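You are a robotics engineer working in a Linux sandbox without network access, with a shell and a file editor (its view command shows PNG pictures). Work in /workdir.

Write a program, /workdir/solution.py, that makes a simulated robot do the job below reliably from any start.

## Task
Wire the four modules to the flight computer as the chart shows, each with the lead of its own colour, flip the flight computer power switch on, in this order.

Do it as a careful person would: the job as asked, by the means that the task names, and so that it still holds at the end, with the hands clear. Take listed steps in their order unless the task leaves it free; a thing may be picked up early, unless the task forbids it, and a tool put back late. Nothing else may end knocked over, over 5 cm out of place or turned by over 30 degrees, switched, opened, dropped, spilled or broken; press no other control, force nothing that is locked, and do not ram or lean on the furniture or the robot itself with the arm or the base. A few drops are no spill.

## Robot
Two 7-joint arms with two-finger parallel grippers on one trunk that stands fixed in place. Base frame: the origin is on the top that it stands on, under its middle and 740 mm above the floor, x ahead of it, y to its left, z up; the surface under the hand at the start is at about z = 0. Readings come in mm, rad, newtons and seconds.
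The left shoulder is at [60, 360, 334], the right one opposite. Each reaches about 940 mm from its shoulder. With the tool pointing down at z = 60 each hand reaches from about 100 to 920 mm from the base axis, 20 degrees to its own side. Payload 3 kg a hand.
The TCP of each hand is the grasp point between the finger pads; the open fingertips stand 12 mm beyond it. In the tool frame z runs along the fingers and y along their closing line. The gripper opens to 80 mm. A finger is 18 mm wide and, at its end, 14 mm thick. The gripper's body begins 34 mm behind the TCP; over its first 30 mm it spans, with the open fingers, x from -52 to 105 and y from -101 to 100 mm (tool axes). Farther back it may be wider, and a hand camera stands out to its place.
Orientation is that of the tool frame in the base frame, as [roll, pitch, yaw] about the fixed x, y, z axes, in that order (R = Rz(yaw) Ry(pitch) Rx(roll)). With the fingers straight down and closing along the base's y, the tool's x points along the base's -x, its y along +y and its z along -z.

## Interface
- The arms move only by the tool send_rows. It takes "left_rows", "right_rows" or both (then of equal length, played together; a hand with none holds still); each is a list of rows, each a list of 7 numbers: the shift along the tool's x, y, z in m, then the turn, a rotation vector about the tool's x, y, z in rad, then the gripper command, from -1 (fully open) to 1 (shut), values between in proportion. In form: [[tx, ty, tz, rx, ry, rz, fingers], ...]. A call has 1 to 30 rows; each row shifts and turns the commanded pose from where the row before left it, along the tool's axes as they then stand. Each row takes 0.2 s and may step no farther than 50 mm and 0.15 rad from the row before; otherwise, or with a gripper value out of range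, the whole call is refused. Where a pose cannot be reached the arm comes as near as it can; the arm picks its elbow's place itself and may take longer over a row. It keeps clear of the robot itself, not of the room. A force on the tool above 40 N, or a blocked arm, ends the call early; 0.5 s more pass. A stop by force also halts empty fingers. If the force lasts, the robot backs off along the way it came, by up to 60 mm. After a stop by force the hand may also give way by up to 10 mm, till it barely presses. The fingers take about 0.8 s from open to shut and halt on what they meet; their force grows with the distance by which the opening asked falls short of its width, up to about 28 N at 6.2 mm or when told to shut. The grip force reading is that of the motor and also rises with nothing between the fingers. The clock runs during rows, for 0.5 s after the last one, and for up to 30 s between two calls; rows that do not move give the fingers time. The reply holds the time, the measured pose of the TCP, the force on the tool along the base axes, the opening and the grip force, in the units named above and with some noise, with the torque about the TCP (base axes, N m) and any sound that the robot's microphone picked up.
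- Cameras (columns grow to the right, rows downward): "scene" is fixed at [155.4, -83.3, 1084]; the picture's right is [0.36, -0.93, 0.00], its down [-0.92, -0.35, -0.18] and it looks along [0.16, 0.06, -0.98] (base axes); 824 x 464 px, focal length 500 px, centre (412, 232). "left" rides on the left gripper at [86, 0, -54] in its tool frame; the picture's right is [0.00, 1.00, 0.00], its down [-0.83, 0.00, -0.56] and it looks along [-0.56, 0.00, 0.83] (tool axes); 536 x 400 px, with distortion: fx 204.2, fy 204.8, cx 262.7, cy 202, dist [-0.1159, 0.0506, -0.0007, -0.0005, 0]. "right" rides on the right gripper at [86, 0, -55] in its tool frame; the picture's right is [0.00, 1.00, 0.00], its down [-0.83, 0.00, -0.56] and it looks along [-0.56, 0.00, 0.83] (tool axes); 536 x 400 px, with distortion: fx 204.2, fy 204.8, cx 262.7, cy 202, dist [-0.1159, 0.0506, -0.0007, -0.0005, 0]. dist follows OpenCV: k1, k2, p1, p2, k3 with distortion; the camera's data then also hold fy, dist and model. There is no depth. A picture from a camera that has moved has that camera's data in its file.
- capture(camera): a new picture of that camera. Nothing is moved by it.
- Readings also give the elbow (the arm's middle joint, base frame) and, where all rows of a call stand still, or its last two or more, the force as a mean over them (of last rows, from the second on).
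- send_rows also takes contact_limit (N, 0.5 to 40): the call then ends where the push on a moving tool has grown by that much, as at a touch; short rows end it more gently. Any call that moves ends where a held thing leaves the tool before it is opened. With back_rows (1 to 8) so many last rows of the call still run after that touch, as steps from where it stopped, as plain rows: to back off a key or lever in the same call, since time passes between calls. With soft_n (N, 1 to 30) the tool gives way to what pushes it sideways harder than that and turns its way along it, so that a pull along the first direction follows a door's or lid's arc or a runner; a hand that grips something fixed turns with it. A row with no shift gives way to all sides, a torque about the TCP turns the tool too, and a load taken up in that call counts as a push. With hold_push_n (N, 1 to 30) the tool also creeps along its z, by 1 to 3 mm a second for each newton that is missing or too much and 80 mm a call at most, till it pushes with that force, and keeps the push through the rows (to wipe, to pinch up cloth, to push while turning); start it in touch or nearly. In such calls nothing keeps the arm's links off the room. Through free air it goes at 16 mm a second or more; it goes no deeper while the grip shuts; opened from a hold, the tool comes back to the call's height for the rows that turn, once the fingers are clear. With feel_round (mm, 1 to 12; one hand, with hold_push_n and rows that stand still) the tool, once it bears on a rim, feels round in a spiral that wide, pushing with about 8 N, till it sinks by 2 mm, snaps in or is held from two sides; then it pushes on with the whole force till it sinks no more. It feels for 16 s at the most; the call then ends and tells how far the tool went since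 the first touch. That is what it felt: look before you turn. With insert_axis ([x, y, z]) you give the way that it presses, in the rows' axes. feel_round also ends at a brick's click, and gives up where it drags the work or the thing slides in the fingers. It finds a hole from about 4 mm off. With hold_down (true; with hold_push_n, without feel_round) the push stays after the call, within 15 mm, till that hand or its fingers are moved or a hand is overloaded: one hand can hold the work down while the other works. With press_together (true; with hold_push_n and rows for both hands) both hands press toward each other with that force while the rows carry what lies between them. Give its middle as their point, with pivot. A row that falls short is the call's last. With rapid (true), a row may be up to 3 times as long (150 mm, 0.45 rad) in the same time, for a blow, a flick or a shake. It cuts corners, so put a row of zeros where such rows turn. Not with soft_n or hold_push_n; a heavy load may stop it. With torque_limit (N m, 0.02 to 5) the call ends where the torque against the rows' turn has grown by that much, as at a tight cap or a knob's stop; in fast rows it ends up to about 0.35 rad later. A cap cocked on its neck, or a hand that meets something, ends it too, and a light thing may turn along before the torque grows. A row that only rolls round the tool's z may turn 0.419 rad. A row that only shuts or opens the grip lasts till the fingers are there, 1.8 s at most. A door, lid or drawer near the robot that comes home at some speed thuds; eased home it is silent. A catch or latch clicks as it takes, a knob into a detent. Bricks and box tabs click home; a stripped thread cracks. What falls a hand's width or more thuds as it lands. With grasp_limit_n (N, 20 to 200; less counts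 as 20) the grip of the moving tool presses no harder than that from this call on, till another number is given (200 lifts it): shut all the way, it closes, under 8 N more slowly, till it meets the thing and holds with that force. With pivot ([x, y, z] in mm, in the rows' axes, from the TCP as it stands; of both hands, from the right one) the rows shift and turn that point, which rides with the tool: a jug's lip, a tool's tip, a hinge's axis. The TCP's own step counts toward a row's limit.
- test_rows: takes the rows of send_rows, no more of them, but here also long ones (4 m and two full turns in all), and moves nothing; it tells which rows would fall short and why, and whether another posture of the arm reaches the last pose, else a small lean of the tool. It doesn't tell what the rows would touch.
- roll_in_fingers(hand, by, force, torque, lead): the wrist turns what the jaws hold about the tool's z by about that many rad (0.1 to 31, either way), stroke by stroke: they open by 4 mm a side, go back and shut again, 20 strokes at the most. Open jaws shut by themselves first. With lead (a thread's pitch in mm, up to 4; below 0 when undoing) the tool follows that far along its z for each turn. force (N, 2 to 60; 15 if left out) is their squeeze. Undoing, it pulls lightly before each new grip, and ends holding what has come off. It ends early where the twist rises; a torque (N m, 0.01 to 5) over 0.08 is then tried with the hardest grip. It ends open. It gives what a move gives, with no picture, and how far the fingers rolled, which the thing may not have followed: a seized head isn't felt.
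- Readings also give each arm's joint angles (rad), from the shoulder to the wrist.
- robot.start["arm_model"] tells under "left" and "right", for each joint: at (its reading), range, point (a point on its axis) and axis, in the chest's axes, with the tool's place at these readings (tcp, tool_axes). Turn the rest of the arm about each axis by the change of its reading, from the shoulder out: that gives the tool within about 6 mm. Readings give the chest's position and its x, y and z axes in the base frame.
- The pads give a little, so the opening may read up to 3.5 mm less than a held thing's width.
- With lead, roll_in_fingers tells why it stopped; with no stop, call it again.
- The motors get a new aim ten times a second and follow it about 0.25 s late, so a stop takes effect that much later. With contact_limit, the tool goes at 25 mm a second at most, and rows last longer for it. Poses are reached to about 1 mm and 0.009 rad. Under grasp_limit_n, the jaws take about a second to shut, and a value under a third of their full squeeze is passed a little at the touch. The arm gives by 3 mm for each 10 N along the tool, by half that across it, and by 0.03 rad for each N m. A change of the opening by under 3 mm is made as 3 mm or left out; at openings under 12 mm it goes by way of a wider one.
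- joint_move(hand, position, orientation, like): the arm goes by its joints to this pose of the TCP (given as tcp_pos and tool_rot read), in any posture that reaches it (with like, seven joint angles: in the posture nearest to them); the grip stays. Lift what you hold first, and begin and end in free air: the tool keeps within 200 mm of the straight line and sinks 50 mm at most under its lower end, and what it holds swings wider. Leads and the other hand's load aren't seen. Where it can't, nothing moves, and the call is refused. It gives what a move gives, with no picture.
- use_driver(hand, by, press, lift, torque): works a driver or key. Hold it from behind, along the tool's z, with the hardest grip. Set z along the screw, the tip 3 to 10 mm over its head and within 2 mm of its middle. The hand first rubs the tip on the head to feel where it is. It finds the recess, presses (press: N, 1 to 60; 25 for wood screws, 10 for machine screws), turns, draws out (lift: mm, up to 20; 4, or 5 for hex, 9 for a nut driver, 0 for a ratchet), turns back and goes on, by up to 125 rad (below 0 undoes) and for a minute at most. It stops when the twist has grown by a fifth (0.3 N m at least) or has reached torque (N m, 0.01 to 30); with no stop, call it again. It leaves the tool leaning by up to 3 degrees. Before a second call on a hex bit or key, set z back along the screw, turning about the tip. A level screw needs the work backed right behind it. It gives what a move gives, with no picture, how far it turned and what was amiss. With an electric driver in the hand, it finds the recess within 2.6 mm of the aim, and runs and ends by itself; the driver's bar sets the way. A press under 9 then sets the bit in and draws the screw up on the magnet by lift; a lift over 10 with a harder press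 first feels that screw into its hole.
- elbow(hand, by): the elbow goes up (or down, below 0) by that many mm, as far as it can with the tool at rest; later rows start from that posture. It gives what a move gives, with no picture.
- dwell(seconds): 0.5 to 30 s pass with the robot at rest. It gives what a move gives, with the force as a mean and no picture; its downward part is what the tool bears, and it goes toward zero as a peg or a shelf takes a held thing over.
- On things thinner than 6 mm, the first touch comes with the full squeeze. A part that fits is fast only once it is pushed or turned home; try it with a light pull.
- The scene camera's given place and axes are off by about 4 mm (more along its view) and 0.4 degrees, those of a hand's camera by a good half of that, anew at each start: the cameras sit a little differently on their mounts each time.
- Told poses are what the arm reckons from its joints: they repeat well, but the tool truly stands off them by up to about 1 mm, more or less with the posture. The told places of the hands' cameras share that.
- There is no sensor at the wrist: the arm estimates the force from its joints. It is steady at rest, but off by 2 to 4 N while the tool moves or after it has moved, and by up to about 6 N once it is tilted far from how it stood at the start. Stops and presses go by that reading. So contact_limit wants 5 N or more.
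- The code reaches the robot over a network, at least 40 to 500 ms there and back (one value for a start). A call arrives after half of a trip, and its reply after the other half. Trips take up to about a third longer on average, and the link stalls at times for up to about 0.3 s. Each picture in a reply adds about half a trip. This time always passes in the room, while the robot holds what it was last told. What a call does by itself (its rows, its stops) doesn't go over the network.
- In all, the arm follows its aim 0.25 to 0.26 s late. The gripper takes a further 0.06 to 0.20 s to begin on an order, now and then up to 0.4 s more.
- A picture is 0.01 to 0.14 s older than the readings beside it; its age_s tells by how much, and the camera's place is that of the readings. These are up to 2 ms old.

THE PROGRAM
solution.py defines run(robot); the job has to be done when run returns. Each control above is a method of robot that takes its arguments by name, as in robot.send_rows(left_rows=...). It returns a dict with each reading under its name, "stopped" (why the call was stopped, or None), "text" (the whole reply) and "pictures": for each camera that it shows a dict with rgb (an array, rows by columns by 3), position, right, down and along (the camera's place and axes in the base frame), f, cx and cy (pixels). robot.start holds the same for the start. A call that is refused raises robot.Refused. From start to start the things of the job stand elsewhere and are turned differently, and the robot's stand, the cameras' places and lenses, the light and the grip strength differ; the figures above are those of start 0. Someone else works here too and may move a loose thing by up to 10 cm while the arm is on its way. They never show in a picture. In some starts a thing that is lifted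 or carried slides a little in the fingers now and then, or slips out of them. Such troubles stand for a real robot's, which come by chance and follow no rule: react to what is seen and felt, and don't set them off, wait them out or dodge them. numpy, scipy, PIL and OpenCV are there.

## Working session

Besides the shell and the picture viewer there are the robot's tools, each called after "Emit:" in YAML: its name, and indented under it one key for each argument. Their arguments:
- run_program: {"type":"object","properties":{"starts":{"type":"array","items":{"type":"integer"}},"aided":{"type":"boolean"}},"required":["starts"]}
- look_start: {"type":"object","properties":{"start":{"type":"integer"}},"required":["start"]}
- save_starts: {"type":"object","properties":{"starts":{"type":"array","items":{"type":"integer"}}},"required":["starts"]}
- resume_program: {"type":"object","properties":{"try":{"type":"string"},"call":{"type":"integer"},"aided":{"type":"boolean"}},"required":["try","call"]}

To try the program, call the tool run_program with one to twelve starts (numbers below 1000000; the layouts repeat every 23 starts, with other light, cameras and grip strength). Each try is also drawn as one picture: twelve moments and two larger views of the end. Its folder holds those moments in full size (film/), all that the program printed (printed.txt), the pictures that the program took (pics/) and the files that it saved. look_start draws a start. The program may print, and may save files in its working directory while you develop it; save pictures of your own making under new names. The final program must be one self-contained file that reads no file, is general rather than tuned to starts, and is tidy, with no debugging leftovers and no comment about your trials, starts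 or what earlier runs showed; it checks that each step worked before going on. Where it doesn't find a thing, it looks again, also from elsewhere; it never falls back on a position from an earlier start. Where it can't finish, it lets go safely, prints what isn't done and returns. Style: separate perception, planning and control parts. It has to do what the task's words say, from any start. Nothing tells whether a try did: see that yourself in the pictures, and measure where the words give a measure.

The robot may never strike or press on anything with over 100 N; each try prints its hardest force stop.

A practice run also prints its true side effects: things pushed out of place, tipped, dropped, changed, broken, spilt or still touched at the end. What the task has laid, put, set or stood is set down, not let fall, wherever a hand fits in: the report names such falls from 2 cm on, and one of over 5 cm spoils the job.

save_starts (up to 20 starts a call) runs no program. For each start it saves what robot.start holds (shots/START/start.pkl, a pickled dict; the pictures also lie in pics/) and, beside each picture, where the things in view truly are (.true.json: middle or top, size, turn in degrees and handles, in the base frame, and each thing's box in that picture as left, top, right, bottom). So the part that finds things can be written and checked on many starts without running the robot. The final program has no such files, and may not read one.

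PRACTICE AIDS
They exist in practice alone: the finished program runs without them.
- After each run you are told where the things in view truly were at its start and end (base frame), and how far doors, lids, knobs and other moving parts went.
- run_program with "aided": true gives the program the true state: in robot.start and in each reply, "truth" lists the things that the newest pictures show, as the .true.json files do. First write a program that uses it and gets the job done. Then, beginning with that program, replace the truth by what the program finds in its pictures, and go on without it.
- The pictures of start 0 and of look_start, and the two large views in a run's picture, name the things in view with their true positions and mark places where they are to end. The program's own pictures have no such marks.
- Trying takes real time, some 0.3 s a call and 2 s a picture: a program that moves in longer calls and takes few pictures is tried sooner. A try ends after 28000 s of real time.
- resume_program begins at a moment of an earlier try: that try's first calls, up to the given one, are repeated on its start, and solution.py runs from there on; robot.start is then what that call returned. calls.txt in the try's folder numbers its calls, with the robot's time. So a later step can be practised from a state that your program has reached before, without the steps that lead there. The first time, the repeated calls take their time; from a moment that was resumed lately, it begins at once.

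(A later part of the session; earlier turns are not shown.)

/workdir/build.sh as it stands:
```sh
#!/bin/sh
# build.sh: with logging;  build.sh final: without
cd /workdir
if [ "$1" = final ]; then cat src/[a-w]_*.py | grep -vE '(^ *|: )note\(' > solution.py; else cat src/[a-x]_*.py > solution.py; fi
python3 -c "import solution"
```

```bash
cd /workdir && tail -n +331 src/d_planning.py
```

```text
class Layout:
    """How the loose leads, given in the order of their wiring, are in each other's way.

    A lead that is pulled from under another takes that along or pulls its plugs out.  So the leads are
    first laid apart, the uppermost first, and none is left where an earlier one will come to lie."""
    MARGIN, PLUG_MARGIN = 35.0, 40.0    # what cables and plugs keep from the way of an earlier lead
    BOW_MARGIN = 60.0                   # what plugs keep from where it ends, lest they are towed under it
    CROSSING, HOOK = 300.0, 500.0       # the costs of leads that cross, and that are hooked into each other

    def __init__(self, rig, leads, wired):
        self.rig, self.leads, self.wired = rig, leads, wired
        self.bows = {colour: ConvexHull(self.bow(colour)) for colour in leads}
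        self.sweeps = {colour: ConvexHull(self.sweep(colour)) for colour in leads}

    def bow(self, colour):
        """Points round the part of the table that a lead encloses once it is wired."""
        low, high = (socket.y for socket in self.rig.pair(colour))
        sag, angles = 0.44 * np.sqrt(max(CABLE_LENGTH ** 2 - (high - low) ** 2, 0)), np.linspace(0, np.pi, 9)
        x, y = BOOT_END - PLUG_HALF[0] - sag * np.sin(angles), (high + low + (high - low + 20) * np.cos(angles)) / 2
        bow = np.c_[x, y, np.zeros(len(x))]
        return self.rig.frame(np.r_[bow, bow * (0, 1, 0)])[:, :2]

    def sweep(self, colour):
        """Points round the part of the table that a lead passes over as it is wired."""
        lines = [self.bow(colour), self.leads[colour].line]
        if not self.rig.seats(colour):
            for lead, socket in pairings(self.rig, self.leads[colour], colour):
                lines += list(self.carried(lead.knots, self.rig.frame([socket.seat.p])[:, :2]))
        return np.concatenate(lines)

    def carried(self, lines, places):
        """The lines after their first plug has been set down at these places, pointing at the rig."""
        return predict(lines, 0, places - lines[..., 0, :], wrap(self.rig.frame.yaw - heading(lines)))

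    def others(self, colour):
        """The loose leads but this one."""
        return [lead for other, lead in self.leads.items() if other != colour]

    def awkwardness(self, lines):
        """The cost of each line's first half: near the table's edges or the rig, or with a plug hard to take."""
        frame = self.rig.frame
        depth, aside = np.moveaxis((lines[:, :HALF_KNOTS] - frame.p[:2]) @ frame.R[:2, :2], -1, 0)
        to_cable = np.linalg.norm(lines[:, 4:, None] - lines[:, None, :2], axis=-1).min((1, 2))
        at_edges = 2 * np.maximum(np.abs(aside) - 550, 0).max(1) + 0.5 * np.maximum(-340 - depth, 0).max(1)
        at_rig = 3 * np.clip(depth[:, 0] + 45, 0, 80) + 1.5 * np.clip(depth[:, 5:].max(1) + 90, 0, 80)
        askew = 80 * np.maximum(np.abs(wrap(heading(lines) - frame.yaw)) - 1, 0) ** 2
        return at_edges + at_rig + askew + 3 * np.maximum(40 - to_cable, 0) + 2 * remoteness(lines[:, 0])

    def tangles(self, colour, lead, lines):
        """How many crossings and hooks the lead has once it is moved to lie along each of these lines.

        Where it passes under another it goes on doing so, as its plugs are only moved over things."""
        counts, hooks = np.zeros((2, len(lines)))
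        for other in self.others(colour):
            signs = crossings(lines, other.knots)
            caught = other.underpasses(lead) or crossings(lead.knots, other.knots).sum()
            under = lead.underpasses(other) if caught else 0
            over = signs.sum((1, 2)) - under
            counts += np.maximum(np.abs(signs).sum((1, 2)), abs(under) + np.abs(over))
            hooks += under * over != 0
        return counts, hooks

    def escapes(self, lead, lines):
        """Under how many wired leads the lead's first half passes, and how many of them each line has left.

        Drawn out from under them it comes free; lifted over them it is hooked."""
        above = [other.knots for other in self.wired if lead.lies_under(other)[:len(lead.cable) // 2].any()
                 and crossings(lead.knots[:HALF_KNOTS], other.knots).sum()]
        left = [crossings(lines[:, :HALF_KNOTS], knots).sum((1, 2)) == 0 for knots in above]
        return len(above), sum(left, np.zeros(len(lines)))

    def mess(self, colour, lead, lines):
        """The cost of this lead's lying along each of these lines of knots."""
        counts, hooks = self.tangles(colour, lead, lines)
        cost = self.CROSSING * counts + self.HOOK * hooks + self.awkwardness(lines) + self.awkwardness(lines[:, ::-1])
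        for other in self.others(colour):
            nearness = np.maximum(25 - KDTree(other.line).query(lines)[0], 0)
            cost += 0.6 * nearness.sum(1) + 2 * nearness[:, [0, -1]].sum(1)
        swept, overrun = np.zeros(lines.shape[:2]), np.zeros((len(lines), 2))
        for earlier in itertools.takewhile(lambda other: other != colour, self.leads):
            gaps, to_bow = outside(self.sweeps[earlier], lines), outside(self.bows[earlier], lines[:, [0, -1]])
            swept = np.maximum(swept, self.MARGIN - gaps)
            overrun = np.maximum(overrun, np.maximum(self.PLUG_MARGIN - gaps[:, [0, -1]], self.BOW_MARGIN - to_bow))
        return cost + 3 * np.minimum(swept, 80).max(1) + 0.4 * swept.sum(1) + 6 * np.minimum(overrun, 35).sum(1)

    def total_mess(self):
        """The cost of all loose leads as they lie."""
        return sum(self.mess(colour, lead, lead.knots[None])[0] for colour, lead in self.leads.items())

    def gains(self, colour, lead, lines):
        """How much less of a mess the lead is along each line; it is not to move where it lies under another."""
        pinned = [knot for other in self.others(colour)
                  for knot in cdist(lead.cable[lead.lies_under(other)], lead.knots).argmin(1)]
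        upset = np.linalg.norm(lines[:, pinned] - lead.knots[pinned], axis=-1).max(1, initial=0)
        before, after = (self.mess(colour, lead, some) for some in (lead.knots[None], lines))
        return before - after - 8 * np.maximum(upset - 30, 0)


# ------------------------------------------------------------------------------------ moves

@dataclass
class Move:
    """One thing that a hand does with a lead."""
    colour: str
    cost: float
    sign: int               # which arm
    tools: list             # the poses that it has to reach
    start: Frame


@dataclass
class Carry(Move):
    """Take a plug and put it into a socket; with no socket, or failing that, set it down on a spot."""
    grip: Grip
    socket: Socket
    spot: Frame


@dataclass
class Drag(Move):
    """Pinch a cable and draw it along, and its plug with it."""
    end: Frame


class Rake(Drag):
    """Set the shut fingers down between a cable and the rig, and sweep the cable out."""


def plan_set_downs(room, lead, spots):
    """The ways to lay the lead's first plug on one of these spots, which come with their costs."""
    for grip, sign in itertools.product(room.takes(lead, body_grips(0, 0.28, -0.28)), (1, -1)):
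        pose, grip = lead.plugs[0].level, replace(grip, widths=TILTED_WIDTHS)
        there = approach(pose @ grip.tool) + [pose @ grip.tool] + lift_path(room.rig, pose @ grip.tool)
        moves = []
        for cost, spot in spots:
            tools = there + [(spot @ grip.tool).at_height(CARRY_Z), spot @ grip.tool]
            cost += SET_DOWN_COST + 30 * abs(grip.lean) + strain(sign, tools)
            cost += BARRED * (not room.rig.clears(tools[-1:], grip.opening))
            moves.append(Carry(room.colour, cost, sign, tools, pose, grip, None, spot))
        yield from sorted(moves, key=lambda move: move.cost)[:1]


def plan_carries(room, lead, socket, done):
    """The ways to bring the lead's first plug to its socket, or else to a better place near that.

    Where one arm did not get it in, the other is preferred."""
    if not room.takes(lead, body_grips(0, 0.14, 0.28, -0.28) + [BY_BOOT]):
        return
    rig, pose = room.rig, lead.plugs[0].level
    carries = [move for move in done if isinstance(move, Carry)]
    spot = room.spot(socket, [pose] + [move.start for move in carries])
    last_arm = [move.sign for move in carries if move.socket is socket][-1:]
    span = np.linalg.norm(lead.cable[-1] - rig.frame((-STAND_OFF, socket.y, 0))[:2])
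    towing = 0.2 * max(span - 0.9 * CABLE_LENGTH, 0)
    yield from plan_set_downs(room, lead, [(towing, spot)])
    grips = grips_for(rig, socket)
    least = least_strain(push_path(rig, socket, grips[0]))
    for grip, sign in itertools.product(room.takes(lead, grips), (1, -1)):
        tool = pose @ grip.tool
        tools = approach(tool) + [tool] + carry_path(rig, tool, socket.y) + push_path(rig, socket, grip)
        cost = towing + 30 * abs(grip.lean) + strain(sign, tools) - least + 50 * (sign in last_arm)
        yield Carry(room.colour, cost, sign, tools, pose, grip, socket, spot)


def plan_pinches(room, cable):
    """The best places to pinch the cable near its start: their cost, index in the cable and tool pose."""
    pinches, turns = [], (0, -0.35, 0.35, np.pi, np.pi - 0.35, np.pi + 0.35)
    for k in range(3, min(len(cable) - 10, 66), 3):
        along, rest, choices = heading(cable[[k - 2, k + 2]]), np.r_[cable[:max(k - 6, 0)], cable[k + 7:]], []
        for turn, aside in itertools.product(turns, (0, -PINCH_PLAY, PINCH_PLAY)):
            tool = hand((*cable[k], PINCH_Z), along + turn) @ Frame((0, aside, 0))
            fingers = room.footprint(tool, PINCH_OPENING)
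            free = min(room.to_cables(fingers).min(), cdist(fingers[:, :2], rest).min() - CABLE_RADIUS)
            cost = 1.5 * k + 12 * abs(np.sin(turn)) + abs(aside) + 3 * abs(tool.yaw) + 3 * max(8 - free, 0)
            between = tool(box((-9, 0, 9), (-9, 0, 9), (0,)))
            if abs(tool.yaw) < 2.0 and room.to_cables(between).min() > 3 and room.to_plugs(fingers).min() > 2:
                choices.append((cost + 400 * (free < 2), k, tool))
        choices.sort(key=lambda pinch: pinch[0])
        clear = (pinch for pinch in choices if room.rig.clears([pinch[2]], PINCH_OPENING, CLEARANCE + 3))
        pinches += itertools.islice(clear, 1)
    return sorted(pinches, key=lambda pinch: pinch[0] + least_strain(approach(pinch[2]) + [pinch[2]]))[:8]


def plan_drag_ends(room, lead, index, tool):
    """The poses to which a pinch on the cable may be drawn; straight back, if the plug is between the modules."""
    rig, ends = room.rig, []
    back = heading(np.array([tool.p[:2], lead.head]))
    widest = 20 if rig.depth(lead.head) > CAUGHT_DEPTH else 120
    squaring = np.clip(wrap(rig.frame.yaw - back - np.pi), -0.8, 0.8)
    for turn, way in itertools.product(np.radians(np.arange(-widest, widest + 1, 20)), range(40, 221, 20)):
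        goal = tool.p[:2] + way * direction(back + turn)
        end = hand((*goal, DRAG_Z), tool.yaw + squaring * min(way / 100, 1))
        if (rig.depth(goal) > -320 and room.within_tether(goal, CABLE_STEP * index + 20)
                and (rig.depth(goal) < -110 or rig.clears([end.at_height(PINCH_Z)], PINCH_RELEASE))):
            ends.append(end)
    return ends


def plan_drags(room, layout, lead, socket):
    """The ways to draw the lead's first plug into the open, each with its gain."""
    rig = room.rig
    for cost, index, tool in plan_pinches(room, lead.cable):
        ends = plan_drag_ends(room, lead, index, tool)
        if not ends:
            continue
        shifts, yaws = np.array([end.p - tool.p for end in ends])[:, :2], np.array([end.yaw for end in ends])
        held = np.linalg.norm(lead.knots[:-1] + lead.knots[1:] - 2 * tool.p[:2], axis=1).argmin()
        lines = predict(lead.knots, held, shifts, wrap(yaws - tool.yaw), bool(rig.seats(room.colour)))
        gains, (above, left) = layout.gains(room.colour, lead, lines), layout.escapes(lead, lines)
        futility = 2 * np.maximum(30 - np.linalg.norm(lines[:, 0] - lead.head, axis=1), 0) + 200 * (above - left)
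        crowding = [room.crowding(level((*line[0], PLUG_HALF[2]), heading(line))) for line in lines]
        costs = (DRAG_COST + cost + 0.3 * np.linalg.norm(shifts, axis=1) + futility + crowding
                 + room.overtaking(lead, socket, lines[:, 0]) + 12 * wrap(heading(lines) - rig.frame.yaw) ** 2)
        for sign in (1, -1):
            drags = []
            for k in np.argsort(costs - 0.3 * gains)[:30]:
                tools = approach(tool) + [tool, tool.at_height(DRAG_Z), ends[k], approach(ends[k])[-1]]
                drags.append((Drag(room.colour, costs[k] + strain(sign, tools), sign, tools, tool, ends[k]), gains[k]))
            yield min(drags, key=lambda drag: drag[0].cost - 0.3 * drag[1])


def plan_rakes(room, lead):
    """The ways to sweep the cable out where it runs so close along the rig that the hand cannot pinch it."""
    rig, cable, lean = room.rig, lead.cable, 0.28
    height = PINCH_Z + FINGER_HALF_WIDTH * np.sin(lean)
    for k, beyond in itertools.product(range(3, min(len(cable) - 10, 40), 3), (14, 22)):
        tool = hand((*cable[k], height), rig.frame.yaw, lean).shifted(beyond * rig.frame.R[:, 0])
        fingers, askew = room.footprint(tool, 0), abs(np.cos(heading(cable[[k - 2, k + 2]]) - rig.frame.yaw))
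        free = min(room.to_cables(fingers).min(), cdist(fingers[:, :2], lead.line).min() - CABLE_RADIUS)
        if rig.depth(cable[k]) > -115 and askew < 0.7 and free > 3 and rig.clears([tool, approach(tool)[-1]], 0):
            shifts = -np.arange(20, 121, 10)[:, None] * rig.frame.R[:, 0]
            clear = np.cumprod([room.to_cables(fingers + shift).min() > 0 for shift in shifts]).sum()
            end = tool.shifted(shifts[max(clear - 2, 3)])
            tools, cost = approach(tool) + [tool, end, approach(end)[-1]], RAKE_COST + 1.5 * k + 30 * askew - 10 * clear
            for sign in (1, -1):
                yield Rake(room.colour, cost + strain(sign, tools), sign, tools, tool, end)


def effort(lines, places):
    """The cost of taking the first plug of the lines to these places; a cable that is pushed goes astray."""
    shifts = places - lines[..., 0, :]
    pushed = -(shifts * direction(heading(lines))).sum(1)
    return 0.2 * np.linalg.norm(shifts, axis=1) + 1.5 * np.maximum(pushed - 40, 0)


def plan_clearing(room, layout, lead, socket, done):
    """Costs and free spots where the lead's first plug is less in the way, maybe once the other lies beside it."""
    frame, worth = room.rig.frame, WORTH_CLEARING + WEARINESS * len(done)
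    tried = [lead.head] + [pose.p[:2] for move in done for pose in (move.start, move.tools[-1])]
    places = frame(box(np.arange(-265, -60, 25), np.arange(-525, 526, 25), (0,)))[:, :2]
    places = places[(room.overtaking(lead, socket, places) == 0) & (remoteness(places) < 25)
                    & (cdist(places, tried).min(1) > 40)
                    & (np.linalg.norm(places - lead.knots[-1], axis=1) < CABLE_LENGTH + 50)]
    if not len(places):
        return []
    lines, beside = layout.carried(lead.knots, places), places - 110 * room.side(socket)
    gains = layout.gains(room.colour, lead, lines)
    later = layout.gains(room.colour, lead, layout.carried(lines[:, ::-1], beside)[:, ::-1])
    later = 0.8 * later + 0.2 * gains - SET_DOWN_COST - effort(lines[:, ::-1], beside) - 8 * remoteness(lead.knots[-1])
    gains = np.where(np.linalg.norm(places - lead.head, axis=1) > 60, np.maximum(gains, later), gains)
    costs = effort(lead.knots, places) - gains + layout.HOOK * layout.escapes(lead, lines)[1]
    spots = ((costs[k], Frame((*places[k], PLUG_HALF[2]), frame.R)) for k in np.argsort(costs) if costs[k] < -worth)
    free = ((cost + room.unfitness(spot, BY_BODY), spot) for cost, spot in spots if room.suits(spot, BY_BODY))
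    return list(itertools.islice(free, 60))


def plan_order(rig, leads, wired):
    """The leads' layout, with equally urgent ones in the order that leaves the least to be cleared."""
    orders = [order for order in itertools.permutations(leads)
              if list(map(rig.urgency, order)) == list(map(rig.urgency, leads))]
    layouts = [Layout(rig, {colour: leads[colour] for colour in order}, wired) for order in orders]
    return min(layouts, key=Layout.total_mess)


def rank_wiring(room, layout, lead, socket, drags, done):
    """The moves that bring the lead's first plug toward its socket, with their ranks.

    Of two ends, one goes in first that need not pass the other and hooks no lead."""
    seat = room.rig.frame(socket.seat.p)[:2]
    line = layout.carried(lead.knots, seat[None])
    hooks, trapped = layout.tangles(room.colour, lead, line)[1][0], layout.escapes(lead, line)[1][0]
    caught = room.rig.depth(lead.head) > CAUGHT_DEPTH
    waits = 0 if caught else 600 * (room.overtaking(lead, socket, seat) > 0) + 300 * hooks
    return ([(move.cost + waits - 0.3 * min(gain, 0), move) for move, gain in drags]
            + [(move.cost + waits, move) for move in plan_rakes(room, lead)]
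            + [(move.cost + waits + layout.HOOK * trapped, move) for move in plan_carries(room, lead, socket, done)])


def rank_moves(room, layout, lead, socket, done):
    """The moves of the lead's first plug, with their ranks.  Laying it aside, where that pays, goes before wiring."""
    own = [move for move in done if move.colour == room.colour]
    clearing = not room.rig.seats(room.colour) and lead.whole and len(own) < MOST_CLEARING
    spots = plan_clearing(room, layout, lead, socket, own) if clearing else []
    set_downs = list(plan_set_downs(room, lead, spots))
    ranked = [(move.cost - 500, move) for move in set_downs if move.cost < DRAG_COST]
    stuck = clearing and not set_downs and (room.rig.depth(lead.head) > CAUGHT_DEPTH or spots)
    its_turn = room.colour == next(iter(layout.leads))
    drags = list(plan_drags(room, layout, lead, socket)) if its_turn or stuck else []
    if stuck:
        ranked += [(move.cost - gain - 700, move) for move, gain in drags if move.cost < RAKE_COST]
    return ranked + (rank_wiring(room, layout, lead, socket, drags, done) if its_turn else [])


def plan_moves(table, rig, leads, wired, done):
    """All moves that bring the job on, the best first; the leads come in the order of their wiring.

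    A plug between the modules is drawn out before a move of its lead's other end can jam it there."""
    layout, ranked = plan_order(rig, leads, wired), []
    for colour, whole_lead in layout.leads.items():
        ends = pairings(rig, whole_lead, colour)
        caught = [rig.depth(lead.head) > CAUGHT_DEPTH for lead, _ in ends]
        for (lead, socket), is_caught in zip(ends, caught):
            room, waits = Room(table, rig, colour, lead.head), 2 * BARRED * (any(caught) and not is_caught)
            ranked += [(rank + waits, move) for rank, move in rank_moves(room, layout, lead, socket, done)]

    def repeats(move):
        return sum(type(old) is type(move) and np.linalg.norm(old.start.p - move.start.p) < 8 for old in done)

    return [move for _, move in sorted(ranked, key=lambda entry: entry[0] + REPEAT_COST * repeats(entry[1]))]
```

```bash
cd /workdir && ./build.sh final && grep -n "note\|traceback\|truth\|open(" solution.py; awk 'length>120' solution.py; wc -l solution.py; md5sum solution.py; cp solution.py dev/final_v10.py; python3 -m pyflakes solution.py 2>&1 | head; tail -15 solution.py
```

```text
1873 solution.py
71fbbe40803d61cca4f684ddf88e72cf  solution.py
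python3.13: No module named pyflakes
                    print(f'Not done: the {socket.colour} lead is not in {socket.name}.')
        print('Done: all is wired and the power is on.' if self.switched_on else 'Not done: the power is not on.')


def run(robot):
    """Do the job.  Whatever stops it, the hands set down what they hold and come clear."""
    job = Job(robot)
    try:
        job.find_rig()
        job.wire()
        job.switch_on()
    except Exception as reason:
        print(f'Stopped: {reason}.')
    job.park()
    job.report()
```

Emit:
run_program:
  starts: [2300,2302,2304,2306,2307,2308,2312,2313,2315,2317,2319,2321]

```text
start 2300: the program ran to its end; ended at 858 s after 507 calls; force stops 0; side effects: none; picture: runs/039_start2300/film.png
truly, at the start (base frame, mm): data lead middle [273.0, 69.0, 4.0]; plug middle [398.0, 128.0, 7.0], turned -92.0 degrees; plug middle [393.0, 2.0, 7.0], turned -90.0 degrees; data lead middle [262.0, -246.0, 3.0]; plug middle [399.0, -238.0, 7.0], turned -114.0 degrees; plug middle [349.0, -352.0, 7.0], turned -114.0 degrees; data lead middle [271.0, 235.0, 3.0]; plug middle [375.0, 325.0, 7.0], turned -76.0 degrees; plug middle [405.0, 205.0, 7.0], turned -76.0 degrees; data lead middle [290.0, -62.0, 3.0]; plug middle [427.0, -52.0, 7.0], turned -105.0 degrees; plug middle [382.0, -161.0, 7.0], turned -114.0 degrees; flight computer power switch middle [497.0, -70.0, 72.0], turned to -0.0 degrees (shut 0.0, open 50.0); brushless motor middle [756.0, 182.0, 178.0], turned 110.0 degrees; brushless motor middle [764.0, 262.0, 178.0], turned 70.0 degrees; sanding stick middle [845.0, 105.0, 167.0], turned 3.0 degrees
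truly, at the end (base frame, mm): data lead middle [362.0, 130.0, 9.0]; plug middle [440.0, 310.0, 24.0], turned -90.0 degrees; plug middle [440.0, -48.0, 24.0], turned -90.0 degrees; data lead middle [318.0, 132.0, 10.0]; plug middle [440.0, 190.0, 24.0], turned -90.0 degrees; plug middle [440.0, 80.0, 24.0], turned -90.0 degrees; data lead middle [318.0, -137.0, 11.0]; plug middle [440.0, -80.0, 25.0], turned -90.0 degrees; plug middle [440.0, -190.0, 24.0], turned -90.0 degrees; data lead middle [348.0, -147.0, 10.0]; plug middle [440.0, 16.0, 24.0], turned -90.0 degrees; plug middle [440.0, -310.0, 24.0], turned -90.0 degrees; flight computer power switch middle [513.0, -70.0, 72.0], turned to 49.9 degrees (shut 0.0, open 50.0)
truly, parts that move: flight computer power switch turns from 0 (shut) to 50 (open) degrees: -0 at the start, -0 to 49.9 on the way, 49.9 at the end
Done: all is wired and the power is on.

start 2302: the program ran to its end; ended at 1081 s after 692 calls; force stops 0; side effects: none; picture: runs/039_start2302/film.png
truly, at the start (base frame, mm): data lead middle [219.0, 45.0, 3.0]; plug middle [320.0, 139.0, 7.0], turned -74.0 degrees; plug middle [354.0, 20.0, 7.0], turned -74.0 degrees; data lead middle [173.0, -168.0, 4.0]; plug middle [300.0, -114.0, 7.0], turned -93.0 degrees; plug middle [292.0, -237.0, 7.0], turned -94.0 degrees; data lead middle [282.0, 249.0, 3.0]; plug middle [416.0, 279.0, 7.0], turned -104.0 degrees; plug middle [385.0, 158.0, 7.0], turned -104.0 degrees; data lead middle [252.0, -112.0, 3.0]; plug middle [371.0, -43.0, 7.0], turned -87.0 degrees; plug middle [378.0, -167.0, 7.0], turned -87.0 degrees; flight computer power switch middle [497.0, -70.0, 72.0], turned to -0.0 degrees (shut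 0.0, open 50.0); brushless motor middle [764.0, 262.0, 178.0], turned 70.0 degrees; wiring chart middle [624.0, 0.0, 171.0], turned -90.0 degrees; servo middle [880.0, 260.0, 179.0], turned 10.0 degrees
truly, at the end (base frame, mm): data lead middle [362.0, 131.0, 10.0]; plug middle [440.0, 310.0, 24.0], turned -90.0 degrees; plug middle [440.0, -48.0, 24.0], turned -91.0 degrees; data lead middle [318.0, 132.0, 10.0]; plug middle [440.0, 190.0, 24.0], turned -90.0 degrees; plug middle [440.0, 80.0, 24.0], turned -91.0 degrees; data lead middle [318.0, -131.0, 9.0]; plug middle [440.0, -80.0, 25.0], turned -90.0 degrees; plug middle [440.0, -190.0, 23.0], turned -90.0 degrees; data lead middle [348.0, -145.0, 14.0]; plug middle [440.0, 16.0, 24.0], turned -90.0 degrees; plug middle [440.0, -310.0, 24.0], turned -90.0 degrees; flight computer power switch middle [513.0, -70.0, 72.0], turned to 49.9 degrees (shut 0.0, open 50.0)
truly, parts that move: flight computer power switch turns from 0 (shut) to 50 (open) degrees: -0 at the start, -0 to 49.9 on the way, 49.9 at the end
Done: all is wired and the power is on.

start 2304: the program ran to its end; ended at 1123 s after 629 calls; force stops 0; side effects: none; picture: runs/039_start2304/film.png
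truly, at the start (base frame, mm): data lead middle [286.0, 233.0, 3.0]; plug middle [418.0, 273.0, 7.0], turned -100.0 degrees; plug middle [396.0, 151.0, 7.0], turned -100.0 degrees; plug middle [256.0, -101.0, 7.0], turned -78.0 degrees; plug middle [281.0, -223.0, 7.0], turned -78.0 degrees; data lead middle [287.0, 402.0, 3.0]; plug middle [419.0, 443.0, 7.0], turned -99.0 degrees; plug middle [399.0, 321.0, 7.0], turned -99.0 degrees; data lead middle [340.0, -11.0, 3.0]; plug middle [431.0, 92.0, 7.0], turned -68.0 degrees; plug middle [478.0, -23.0, 7.0], turned -68.0 degrees; flight computer power switch middle [497.0, 30.0, 72.0], turned to -0.0 degrees (shut 0.0, open 50.0); wiring chart middle [624.0, 100.0, 171.0], turned -90.0 degrees; brushless motor middle [764.0, 362.0, 178.0], turned 70.0 degrees; brushless motor middle [756.0, 282.0, 178.0], turned 110.0 degrees; servo middle [870.0, 290.0, 179.0], turned -8.0 degrees
truly, at the end (base frame, mm): data lead middle [362.0, 230.0, 9.0]; plug middle [440.0, 410.0, 24.0], turned -90.0 degrees; plug middle [440.0, 52.0, 24.0], turned -90.0 degrees; data lead middle [325.0, 212.0, 9.0]; plug middle [440.0, 290.0, 24.0], turned -90.0 degrees; plug middle [440.0, 180.0, 24.0], turned -90.0 degrees; data lead middle [318.0, -38.0, 10.0]; plug middle [440.0, 20.0, 24.0], turned -90.0 degrees; plug middle [440.0, -90.0, 24.0], turned -90.0 degrees; data lead middle [348.0, -47.0, 10.0]; plug middle [440.0, 116.0, 24.0], turned -90.0 degrees; plug middle [440.0, -210.0, 24.0], turned -91.0 degrees; flight computer power switch middle [513.0, 30.0, 72.0], turned to 49.9 degrees (shut 0.0, open 50.0)
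truly, parts that move: flight computer power switch turns from 0 (shut) to 50 (open) degrees: -0 at the start, -0 to 49.9 on the way, 49.9 at the end
Done: all is wired and the power is on.

start 2306: the program ran to its end; ended at 877 s after 507 calls; force stops 0; side effects: none; picture: runs/039_start2306/film.png
truly, at the start (base frame, mm): data lead middle [263.0, 140.0, 3.0]; plug middle [399.0, 159.0, 7.0], turned -109.0 degrees; plug middle [359.0, 42.0, 7.0], turned -109.0 degrees; data lead middle [330.0, -402.0, 3.0]; plug middle [415.0, -294.0, 7.0], turned -65.0 degrees; plug middle [467.0, -407.0, 7.0], turned -65.0 degrees; data lead middle [361.0, 369.0, 3.0]; plug middle [498.0, 362.0, 7.0], turned -120.0 degrees; plug middle [437.0, 254.0, 7.0], turned -120.0 degrees; data lead middle [264.0, -144.0, 3.0]; plug middle [370.0, -56.0, 7.0], turned -77.0 degrees; plug middle [398.0, -177.0, 7.0], turned -77.0 degrees; flight computer power switch middle [497.0, -70.0, 72.0], turned to -0.0 degrees (shut 0.0, open 50.0); brushless motor middle [764.0, 262.0, 178.0], turned 70.0 degrees; brushless motor middle [756.0, 182.0, 178.0], turned 110.0 degrees; servo middle [880.0, 260.0, 179.0], turned 10.0 degrees
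truly, at the end (base frame, mm): data lead middle [362.0, 130.0, 9.0]; plug middle [440.0, 310.0, 24.0], turned -90.0 degrees; plug middle [440.0, -48.0, 24.0], turned -90.0 degrees; data lead middle [319.0, 129.0, 10.0]; plug middle [440.0, 190.0, 24.0], turned -90.0 degrees; plug middle [440.0, 80.0, 24.0], turned -90.0 degrees; data lead middle [318.0, -137.0, 10.0]; plug middle [440.0, -80.0, 25.0], turned -90.0 degrees; plug middle [439.0, -190.0, 23.0], turned -90.0 degrees; data lead middle [349.0, -147.0, 10.0]; plug middle [440.0, 16.0, 24.0], turned -90.0 degrees; plug middle [440.0, -310.0, 24.0], turned -90.0 degrees; flight computer power switch middle [513.0, -70.0, 72.0], turned to 49.9 degrees (shut 0.0, open 50.0)
truly, parts that move: flight computer power switch turns from 0 (shut) to 50 (open) degrees: -0 at the start, -0 to 49.9 on the way, 49.9 at the end
Done: all is wired and the power is on.

start 2307: the program ran to its end; ended at 963 s after 553 calls; force stops 0; side effects: none; picture: runs/039_start2307/film.png
truly, at the start (base frame, mm): data lead middle [211.0, 156.0, 5.0]; plug middle [337.0, 211.0, 7.0], turned -93.0 degrees; plug middle [331.0, 87.0, 7.0], turned -91.0 degrees; data lead middle [256.0, -223.0, 3.0]; plug middle [386.0, -178.0, 7.0], turned -98.0 degrees; plug middle [369.0, -301.0, 7.0], turned -98.0 degrees; data lead middle [268.0, 203.0, 3.0]; plug middle [372.0, 311.0, 7.0], turned -68.0 degrees; plug middle [387.0, 192.0, 7.0], turned -61.0 degrees; data lead middle [289.0, 69.0, 3.0]; plug middle [427.0, 63.0, 7.0], turned -117.0 degrees; plug middle [366.0, -44.0, 7.0], turned -120.0 degrees; flight computer power switch middle [497.0, -20.0, 72.0], turned to -0.0 degrees (shut 0.0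, open 50.0); wiring chart middle [624.0, 50.0, 171.0], turned -90.0 degrees; brushless motor middle [764.0, 312.0, 178.0], turned 70.0 degrees; propeller middle [880.0, -160.0, 168.0], turned -2.0 degrees
truly, at the end (base frame, mm): data lead middle [363.0, 181.0, 9.0]; plug middle [440.0, 360.0, 24.0], turned -90.0 degrees; plug middle [440.0, 2.0, 24.0], turned -90.0 degrees; data lead middle [318.0, 180.0, 11.0]; plug middle [440.0, 240.0, 24.0], turned -90.0 degrees; plug middle [440.0, 130.0, 25.0], turned -90.0 degrees; data lead middle [318.0, -83.0, 11.0]; plug middle [440.0, -30.0, 25.0], turned -90.0 degrees; plug middle [440.0, -140.0, 24.0], turned -90.0 degrees; data lead middle [348.0, -96.0, 9.0]; plug middle [440.0, 66.0, 24.0], turned -89.0 degrees; plug middle [440.0, -260.0, 24.0], turned -90.0 degrees; flight computer power switch middle [513.0, -20.0, 72.0], turned to 49.9 degrees (shut 0.0, open 50.0)
truly, parts that move: flight computer power switch turns from 0 (shut) to 50 (open) degrees: -0 at the start, -0 to 49.9 on the way, 49.9 at the end
Done: all is wired and the power is on.

start 2308: the program ran to its end; ended at 856 s after 509 calls; force stops 0; side effects: none; picture: runs/039_start2308/film.png
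truly, at the start (base frame, mm): data lead middle [276.0, -28.0, 3.0]; plug middle [395.0, 40.0, 7.0], turned -87.0 degrees; plug middle [402.0, -83.0, 7.0], turned -87.0 degrees; data lead middle [134.0, -152.0, 3.0]; plug middle [270.0, -136.0, 7.0], turned -110.0 degrees; plug middle [227.0, -253.0, 7.0], turned -110.0 degrees; data lead middle [277.0, 293.0, 3.0]; plug middle [369.0, 396.0, 7.0], turned -69.0 degrees; plug middle [414.0, 280.0, 7.0], turned -69.0 degrees; data lead middle [353.0, -162.0, 3.0]; plug middle [488.0, -121.0, 7.0], turned -106.0 degrees; plug middle [455.0, -241.0, 7.0], turned -106.0 degrees; flight computer power switch middle [497.0, -70.0, 72.0], turned to -0.0 degrees (shut 0.0, open 50.0); wiring chart middle [624.0, 0.0, 171.0], turned -90.0 degrees; brushless motor middle [764.0, 262.0, 178.0], turned 70.0 degrees; propeller middle [880.0, -210.0, 168.0], turned -2.0 degrees
truly, at the end (base frame, mm): data lead middle [362.0, 130.0, 9.0]; plug middle [441.0, 310.0, 24.0], turned -90.0 degrees; plug middle [440.0, -48.0, 24.0], turned -90.0 degrees; data lead middle [322.0, 125.0, 10.0]; plug middle [440.0, 190.0, 24.0], turned -90.0 degrees; plug middle [440.0, 80.0, 24.0], turned -90.0 degrees; data lead middle [318.0, -136.0, 11.0]; plug middle [440.0, -80.0, 25.0], turned -90.0 degrees; plug middle [441.0, -190.0, 24.0], turned -90.0 degrees; data lead middle [349.0, -150.0, 10.0]; plug middle [440.0, 16.0, 24.0], turned -90.0 degrees; plug middle [440.0, -310.0, 24.0], turned -90.0 degrees; flight computer power switch middle [513.0, -70.0, 72.0], turned to 49.9 degrees (shut 0.0, open 50.0)
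truly, parts that move: flight computer power switch turns from 0 (shut) to 50 (open) degrees: -0 at the start, -0 to 49.9 on the way, 49.9 at the end
Done: all is wired and the power is on.

start 2312: the program ran to its end; ended at 734 s after 467 calls; force stops 0; side effects: none; picture: runs/039_start2312/film.png
truly, at the start (base frame, mm): data lead middle [228.0, 57.0, 3.0]; plug middle [332.0, 148.0, 7.0], turned -76.0 degrees; plug middle [362.0, 28.0, 7.0], turned -76.0 degrees; data lead middle [280.0, -393.0, 3.0]; plug middle [351.0, -276.0, 7.0], turned -58.0 degrees; plug middle [417.0, -381.0, 7.0], turned -58.0 degrees; data lead middle [242.0, 344.0, 3.0]; plug middle [375.0, 381.0, 7.0], turned -101.0 degrees; plug middle [350.0, 259.0, 7.0], turned -101.0 degrees; data lead middle [341.0, -164.0, 3.0]; plug middle [471.0, -119.0, 7.0], turned -98.0 degrees; plug middle [455.0, -242.0, 7.0], turned -98.0 degrees; flight computer power switch middle [497.0, -70.0, 72.0], turned to -0.0 degrees (shut 0.0, open 50.0); brushless motor middle [764.0, 262.0, 178.0], turned 70.0 degrees; propeller middle [880.0, -210.0, 168.0], turned -2.0 degrees; propeller balancer test button middle [810.0, 18.0, 197.0], slid to -0.0 (shut 0.0, open 3.0)
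truly, at the end (base frame, mm): data lead middle [362.0, 130.0, 9.0]; plug middle [440.0, 310.0, 24.0], turned -89.0 degrees; plug middle [440.0, -48.0, 24.0], turned -90.0 degrees; data lead middle [318.0, 137.0, 10.0]; plug middle [441.0, 190.0, 24.0], turned -90.0 degrees; plug middle [440.0, 80.0, 24.0], turned -90.0 degrees; data lead middle [318.0, -136.0, 11.0]; plug middle [440.0, -80.0, 25.0], turned -90.0 degrees; plug middle [440.0, -190.0, 24.0], turned -90.0 degrees; data lead middle [348.0, -147.0, 10.0]; plug middle [440.0, 16.0, 24.0], turned -90.0 degrees; plug middle [440.0, -310.0, 24.0], turned -90.0 degrees; flight computer power switch middle [513.0, -70.0, 72.0], turned to 49.9 degrees (shut 0.0, open 50.0)
truly, parts that move: flight computer power switch turns from 0 (shut) to 50 (open) degrees: -0 at the start, -0 to 49.9 on the way, 49.9 at the end; propeller balancer test button slides from 0 (shut) to 3 (open) mm: -0 at the start, -0 to -0 on the way, -0 at the end
Done: all is wired and the power is on.

start 2313: the program ran to its end; ended at 838 s after 487 calls; force stops 0; side effects: none; picture: runs/039_start2313/film.png
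truly, at the start (base frame, mm): data lead middle [189.0, 62.0, 4.0]; plug middle [303.0, 140.0, 7.0], turned -82.0 degrees; plug middle [318.0, 17.0, 7.0], turned -83.0 degrees; data lead middle [267.0, -368.0, 3.0]; plug middle [378.0, -288.0, 7.0], turned -81.0 degrees; plug middle [398.0, -410.0, 7.0], turned -81.0 degrees; data lead middle [288.0, 129.0, 3.0]; plug middle [349.0, 252.0, 7.0], turned -53.0 degrees; plug middle [424.0, 153.0, 7.0], turned -53.0 degrees; data lead middle [195.0, -86.0, 3.0]; plug middle [318.0, -24.0, 7.0], turned -90.0 degrees; plug middle [318.0, -148.0, 7.0], turned -90.0 degrees; flight computer power switch middle [497.0, -70.0, 72.0], turned to -0.0 degrees (shut 0.0, open 50.0); brushless motor middle [764.0, 262.0, 178.0], turned 70.0 degrees; brushless motor middle [756.0, 182.0, 178.0], turned 110.0 degrees; wiring chart middle [624.0, 0.0, 171.0], turned -90.0 degrees
truly, at the end (base frame, mm): data lead middle [362.0, 131.0, 9.0]; plug middle [440.0, 310.0, 24.0], turned -90.0 degrees; plug middle [440.0, -48.0, 24.0], turned -90.0 degrees; data lead middle [318.0, 131.0, 10.0]; plug middle [441.0, 190.0, 24.0], turned -90.0 degrees; plug middle [440.0, 80.0, 24.0], turned -90.0 degrees; data lead middle [318.0, -137.0, 8.0]; plug middle [440.0, -80.0, 23.0], turned -90.0 degrees; plug middle [440.0, -190.0, 24.0], turned -90.0 degrees; data lead middle [348.0, -145.0, 9.0]; plug middle [440.0, 16.0, 24.0], turned -89.0 degrees; plug middle [440.0, -310.0, 24.0], turned -91.0 degrees; flight computer power switch middle [513.0, -70.0, 72.0], turned to 49.9 degrees (shut 0.0, open 50.0)
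truly, parts that move: flight computer power switch turns from 0 (shut) to 50 (open) degrees: -0 at the start, -0 to 49.9 on the way, 49.9 at the end
Done: all is wired and the power is on.

start 2315: the program ran to its end; ended at 804 s after 493 calls; force stops 0; side effects: none; picture: runs/039_start2315/film.png
truly, at the start (base frame, mm): data lead middle [287.0, 88.0, 3.0]; plug middle [414.0, 142.0, 7.0], turned -94.0 degrees; plug middle [406.0, 18.0, 7.0], turned -94.0 degrees; data lead middle [288.0, -203.0, 3.0]; plug middle [397.0, -108.0, 7.0], turned -82.0 degrees; plug middle [414.0, -231.0, 7.0], turned -82.0 degrees; data lead middle [212.0, 139.0, 4.0]; plug middle [322.0, 222.0, 7.0], turned -80.0 degrees; plug middle [344.0, 100.0, 7.0], turned -80.0 degrees; data lead middle [193.0, -70.0, 3.0]; plug middle [308.0, 6.0, 7.0], turned -83.0 degrees; plug middle [322.0, -118.0, 7.0], turned -83.0 degrees; flight computer power switch middle [497.0, -70.0, 72.0], turned to -0.0 degrees (shut 0.0, open 50.0); brushless motor middle [764.0, 262.0, 178.0], turned 70.0 degrees; wiring chart middle [624.0, 0.0, 171.0], turned -90.0 degrees; propeller balancer test button middle [810.0, 18.0, 197.0], slid to -0.0 (shut 0.0, open 3.0)
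truly, at the end (base frame, mm): data lead middle [362.0, 131.0, 9.0]; plug middle [440.0, 310.0, 24.0], turned -90.0 degrees; plug middle [440.0, -48.0, 24.0], turned -91.0 degrees; data lead middle [320.0, 116.0, 11.0]; plug middle [440.0, 190.0, 24.0], turned -90.0 degrees; plug middle [440.0, 80.0, 25.0], turned -90.0 degrees; data lead middle [318.0, -129.0, 10.0]; plug middle [440.0, -80.0, 25.0], turned -91.0 degrees; plug middle [440.0, -190.0, 24.0], turned -90.0 degrees; data lead middle [348.0, -147.0, 10.0]; plug middle [440.0, 16.0, 24.0], turned -90.0 degrees; plug middle [440.0, -310.0, 24.0], turned -90.0 degrees; flight computer power switch middle [513.0, -70.0, 72.0], turned to 49.9 degrees (shut 0.0, open 50.0)
truly, parts that move: flight computer power switch turns from 0 (shut) to 50 (open) degrees: -0 at the start, -0 to 49.9 on the way, 49.9 at the end; propeller balancer test button slides from 0 (shut) to 3 (open) mm: -0 at the start, -0 to -0 on the way, -0 at the end
Done: all is wired and the power is on.

start 2317: the program ran to its end; ended at 1034 s after 614 calls; force stops 0; side effects: none; picture: runs/039_start2317/film.png
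truly, at the start (base frame, mm): data lead middle [374.0, 32.0, 3.0]; plug middle [449.0, 148.0, 7.0], turned -60.0 degrees; plug middle [512.0, 41.0, 7.0], turned -60.0 degrees; data lead middle [249.0, -440.0, 3.0]; plug middle [317.0, -321.0, 7.0], turned -57.0 degrees; plug middle [386.0, -424.0, 7.0], turned -57.0 degrees; data lead middle [172.0, 186.0, 3.0]; plug middle [292.0, 254.0, 7.0], turned -87.0 degrees; plug middle [298.0, 130.0, 7.0], turned -87.0 degrees; data lead middle [237.0, -131.0, 3.0]; plug middle [372.0, -158.0, 7.0], turned -128.0 degrees; plug middle [295.0, -256.0, 7.0], turned -128.0 degrees; flight computer power switch middle [497.0, -170.0, 72.0], turned to -0.0 degrees (shut 0.0, open 50.0); wiring chart middle [624.0, -100.0, 171.0], turned -90.0 degrees
truly, at the end (base frame, mm): data lead middle [362.0, 31.0, 10.0]; plug middle [440.0, 210.0, 24.0], turned -90.0 degrees; plug middle [440.0, -148.0, 24.0], turned -90.0 degrees; data lead middle [319.0, 27.0, 9.0]; plug middle [440.0, 90.0, 24.0], turned -90.0 degrees; plug middle [440.0, -20.0, 24.0], turned -90.0 degrees; data lead middle [318.0, -238.0, 11.0]; plug middle [440.0, -180.0, 25.0], turned -90.0 degrees; plug middle [440.0, -290.0, 24.0], turned -90.0 degrees; data lead middle [349.0, -245.0, 10.0]; plug middle [440.0, -84.0, 24.0], turned -90.0 degrees; plug middle [440.0, -410.0, 24.0], turned -90.0 degrees; flight computer power switch middle [513.0, -170.0, 72.0], turned to 49.9 degrees (shut 0.0, open 50.0)
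truly, parts that move: flight computer power switch turns from 0 (shut) to 50 (open) degrees: -0 at the start, -0 to 49.9 on the way, 49.9 at the end
Done: all is wired and the power is on.

start 2319: the program ran to its end; ended at 928 s after 542 calls; force stops 0; side effects: none; picture: runs/039_start2319/film.png
truly, at the start (base frame, mm): data lead middle [203.0, 67.0, 4.0]; plug middle [332.0, 114.0, 7.0], turned -97.0 degrees; plug middle [318.0, -9.0, 7.0], turned -96.0 degrees; data lead middle [346.0, -258.0, 3.0]; plug middle [459.0, -180.0, 7.0], turned -82.0 degrees; plug middle [476.0, -303.0, 7.0], turned -82.0 degrees; data lead middle [319.0, 279.0, 3.0]; plug middle [444.0, 336.0, 7.0], turned -92.0 degrees; plug middle [439.0, 212.0, 7.0], turned -92.0 degrees; data lead middle [280.0, -37.0, 3.0]; plug middle [409.0, 9.0, 7.0], turned -97.0 degrees; plug middle [393.0, -114.0, 7.0], turned -97.0 degrees; flight computer power switch middle [497.0, -120.0, 72.0], turned to -0.0 degrees (shut 0.0, open 50.0); brushless motor middle [756.0, 132.0, 178.0], turned 110.0 degrees; brushless motor middle [764.0, 212.0, 178.0], turned 70.0 degrees; wiring chart middle [623.0, -63.0, 171.0], turned -90.0 degrees
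truly, at the end (base frame, mm): data lead middle [362.0, 80.0, 9.0]; plug middle [440.0, 260.0, 24.0], turned -90.0 degrees; plug middle [440.0, -98.0, 24.0], turned -90.0 degrees; data lead middle [318.0, 81.0, 10.0]; plug middle [440.0, 140.0, 24.0], turned -90.0 degrees; plug middle [440.0, 30.0, 24.0], turned -90.0 degrees; data lead middle [318.0, -186.0, 11.0]; plug middle [440.0, -130.0, 25.0], turned -90.0 degrees; plug middle [440.0, -240.0, 24.0], turned -90.0 degrees; data lead middle [349.0, -195.0, 10.0]; plug middle [440.0, -34.0, 24.0], turned -90.0 degrees; plug middle [440.0, -360.0, 24.0], turned -91.0 degrees; flight computer power switch middle [513.0, -120.0, 72.0], turned to 49.9 degrees (shut 0.0, open 50.0)
truly, parts that move: flight computer power switch turns from 0 (shut) to 50 (open) degrees: -0 at the start, -0 to 49.9 on the way, 49.9 at the end
Done: all is wired and the power is on.

start 2321: the program ran to its end; ended at 947 s after 554 calls; force stops 0; side effects: none; picture: runs/039_start2321/film.png
truly, at the start (base frame, mm): data lead middle [279.0, 32.0, 3.0]; plug middle [398.0, 101.0, 7.0], turned -87.0 degrees; plug middle [405.0, -23.0, 7.0], turned -87.0 degrees; data lead middle [334.0, -260.0, 3.0]; plug middle [466.0, -220.0, 7.0], turned -100.0 degrees; plug middle [445.0, -342.0, 7.0], turned -100.0 degrees; data lead middle [167.0, 68.0, 4.0]; plug middle [291.0, 128.0, 7.0], turned -91.0 degrees; plug middle [289.0, 4.0, 7.0], turned -91.0 degrees; data lead middle [201.0, -188.0, 3.0]; plug middle [330.0, -141.0, 7.0], turned -97.0 degrees; plug middle [315.0, -264.0, 7.0], turned -97.0 degrees; flight computer power switch middle [497.0, -170.0, 72.0], turned to -0.0 degrees (shut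 0.0, open 50.0); wiring chart middle [624.0, -100.0, 171.0], turned -90.0 degrees; brushless motor middle [756.0, 82.0, 178.0], turned 110.0 degrees; brushless motor middle [764.0, 162.0, 178.0], turned 70.0 degrees
truly, at the end (base frame, mm): data lead middle [362.0, 30.0, 9.0]; plug middle [440.0, 210.0, 24.0], turned -90.0 degrees; plug middle [440.0, -148.0, 24.0], turned -90.0 degrees; data lead middle [318.0, 34.0, 10.0]; plug middle [440.0, 90.0, 24.0], turned -90.0 degrees; plug middle [440.0, -20.0, 24.0], turned -90.0 degrees; data lead middle [318.0, -230.0, 10.0]; plug middle [440.0, -180.0, 25.0], turned -90.0 degrees; plug middle [440.0, -290.0, 24.0], turned -90.0 degrees; data lead middle [349.0, -245.0, 10.0]; plug middle [440.0, -84.0, 24.0], turned -90.0 degrees; plug middle [440.0, -410.0, 24.0], turned -90.0 degrees; flight computer power switch middle [513.0, -170.0, 72.0], turned to 49.9 degrees (shut 0.0, open 50.0)
truly, parts that move: flight computer power switch turns from 0 (shut) to 50 (open) degrees: -0 at the start, -0 to 49.9 on the way, 49.9 at the end
Done: all is wired and the power is on.
```

View /workdir/runs/039_start2302/film.png

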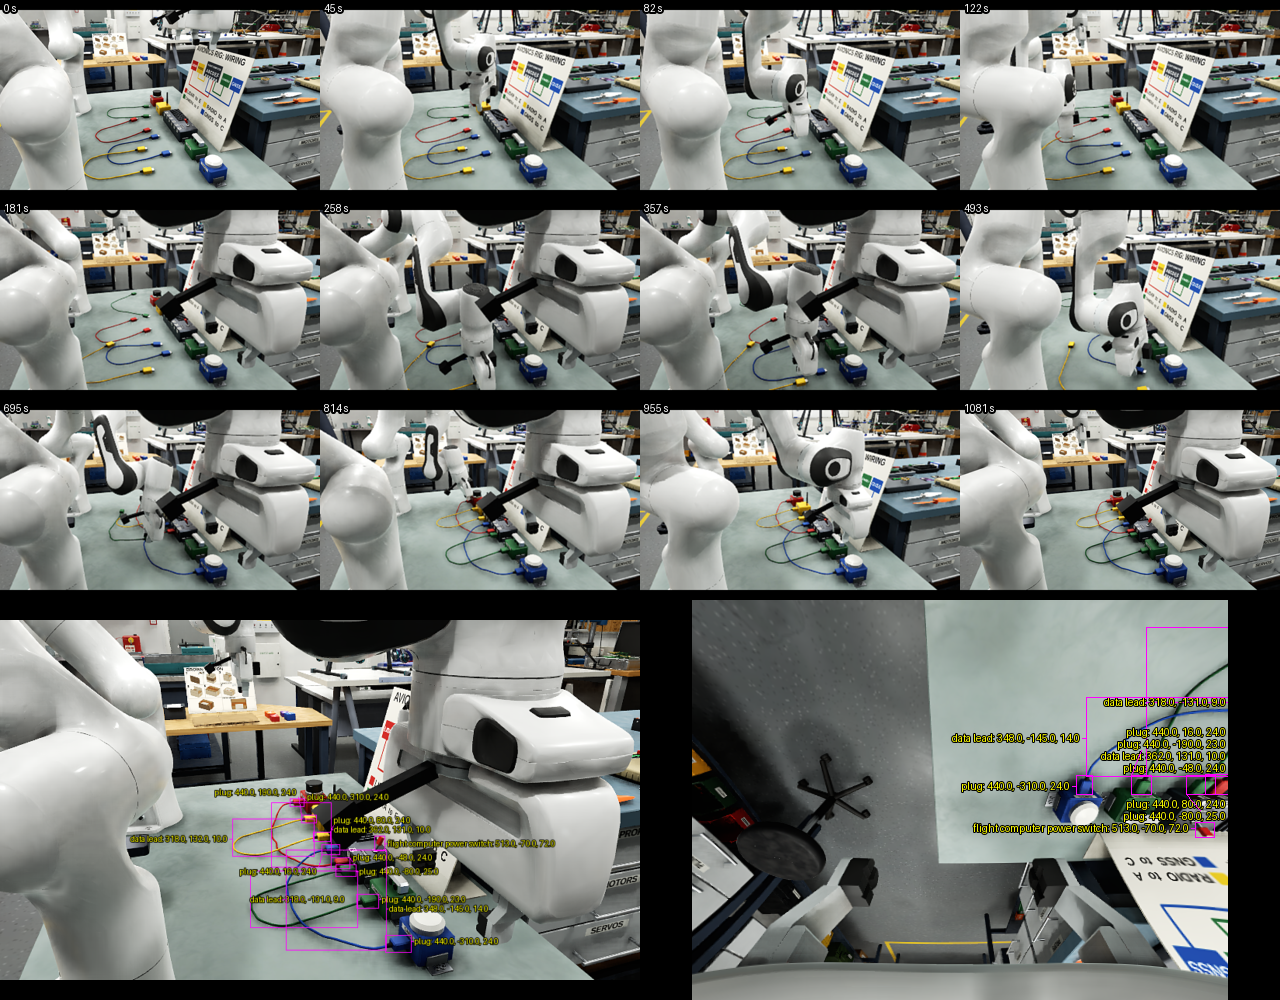

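```bash
cd /workdir && ls runs/039_start2302 runs/039_start2302/film; for d in runs/039_*; do echo "$d: $(cat $d/printed.txt | tr '\n' ' ')"; done; head -5 runs/039_start2302/calls.txt; grep -hiE "thud|left the tool|held thing|force" runs/039_*/calls.txt | head; md5sum solution.py dev/final_v10.py
```

```text
runs/039_start2302:
calls.txt
film
film.png
pics
printed.txt
solution.py

runs/039_start2302/film:
00_0s.png
01_45s.png
02_82s.png
03_122s.png
04_181s.png
05_258s.png
06_357s.png
07_493s.png
08_695s.png
09_814s.png
10_955s.png
11_1081s.png
runs/039_start2300: Done: all is wired and the power is on. 
runs/039_start2302: Done: all is wired and the power is on. 
runs/039_start2304: Done: all is wired and the power is on. 
runs/039_start2306: Done: all is wired and the power is on. 
runs/039_start2307: Done: all is wired and the power is on. 
runs/039_start2308: Done: all is wired and the power is on. 
runs/039_start2312: Done: all is wired and the power is on. 
runs/039_start2313: Done: all is wired and the power is on. 
runs/039_start2315: Done: all is wired and the power is on. 
runs/039_start2317: Done: all is wired and the power is on. 
runs/039_start2319: Done: all is wired and the power is on. 
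runs/039_start2321: Done: all is wired and the power is on. 
1 0.8 s send_rows
2 2.8 s send_rows
3 4.1 s send_rows
4 4.2 s capture
5 4.3 s capture
71fbbe40803d61cca4f684ddf88e72cf  solution.py
71fbbe40803d61cca4f684ddf88e72cf  dev/final_v10.py
```

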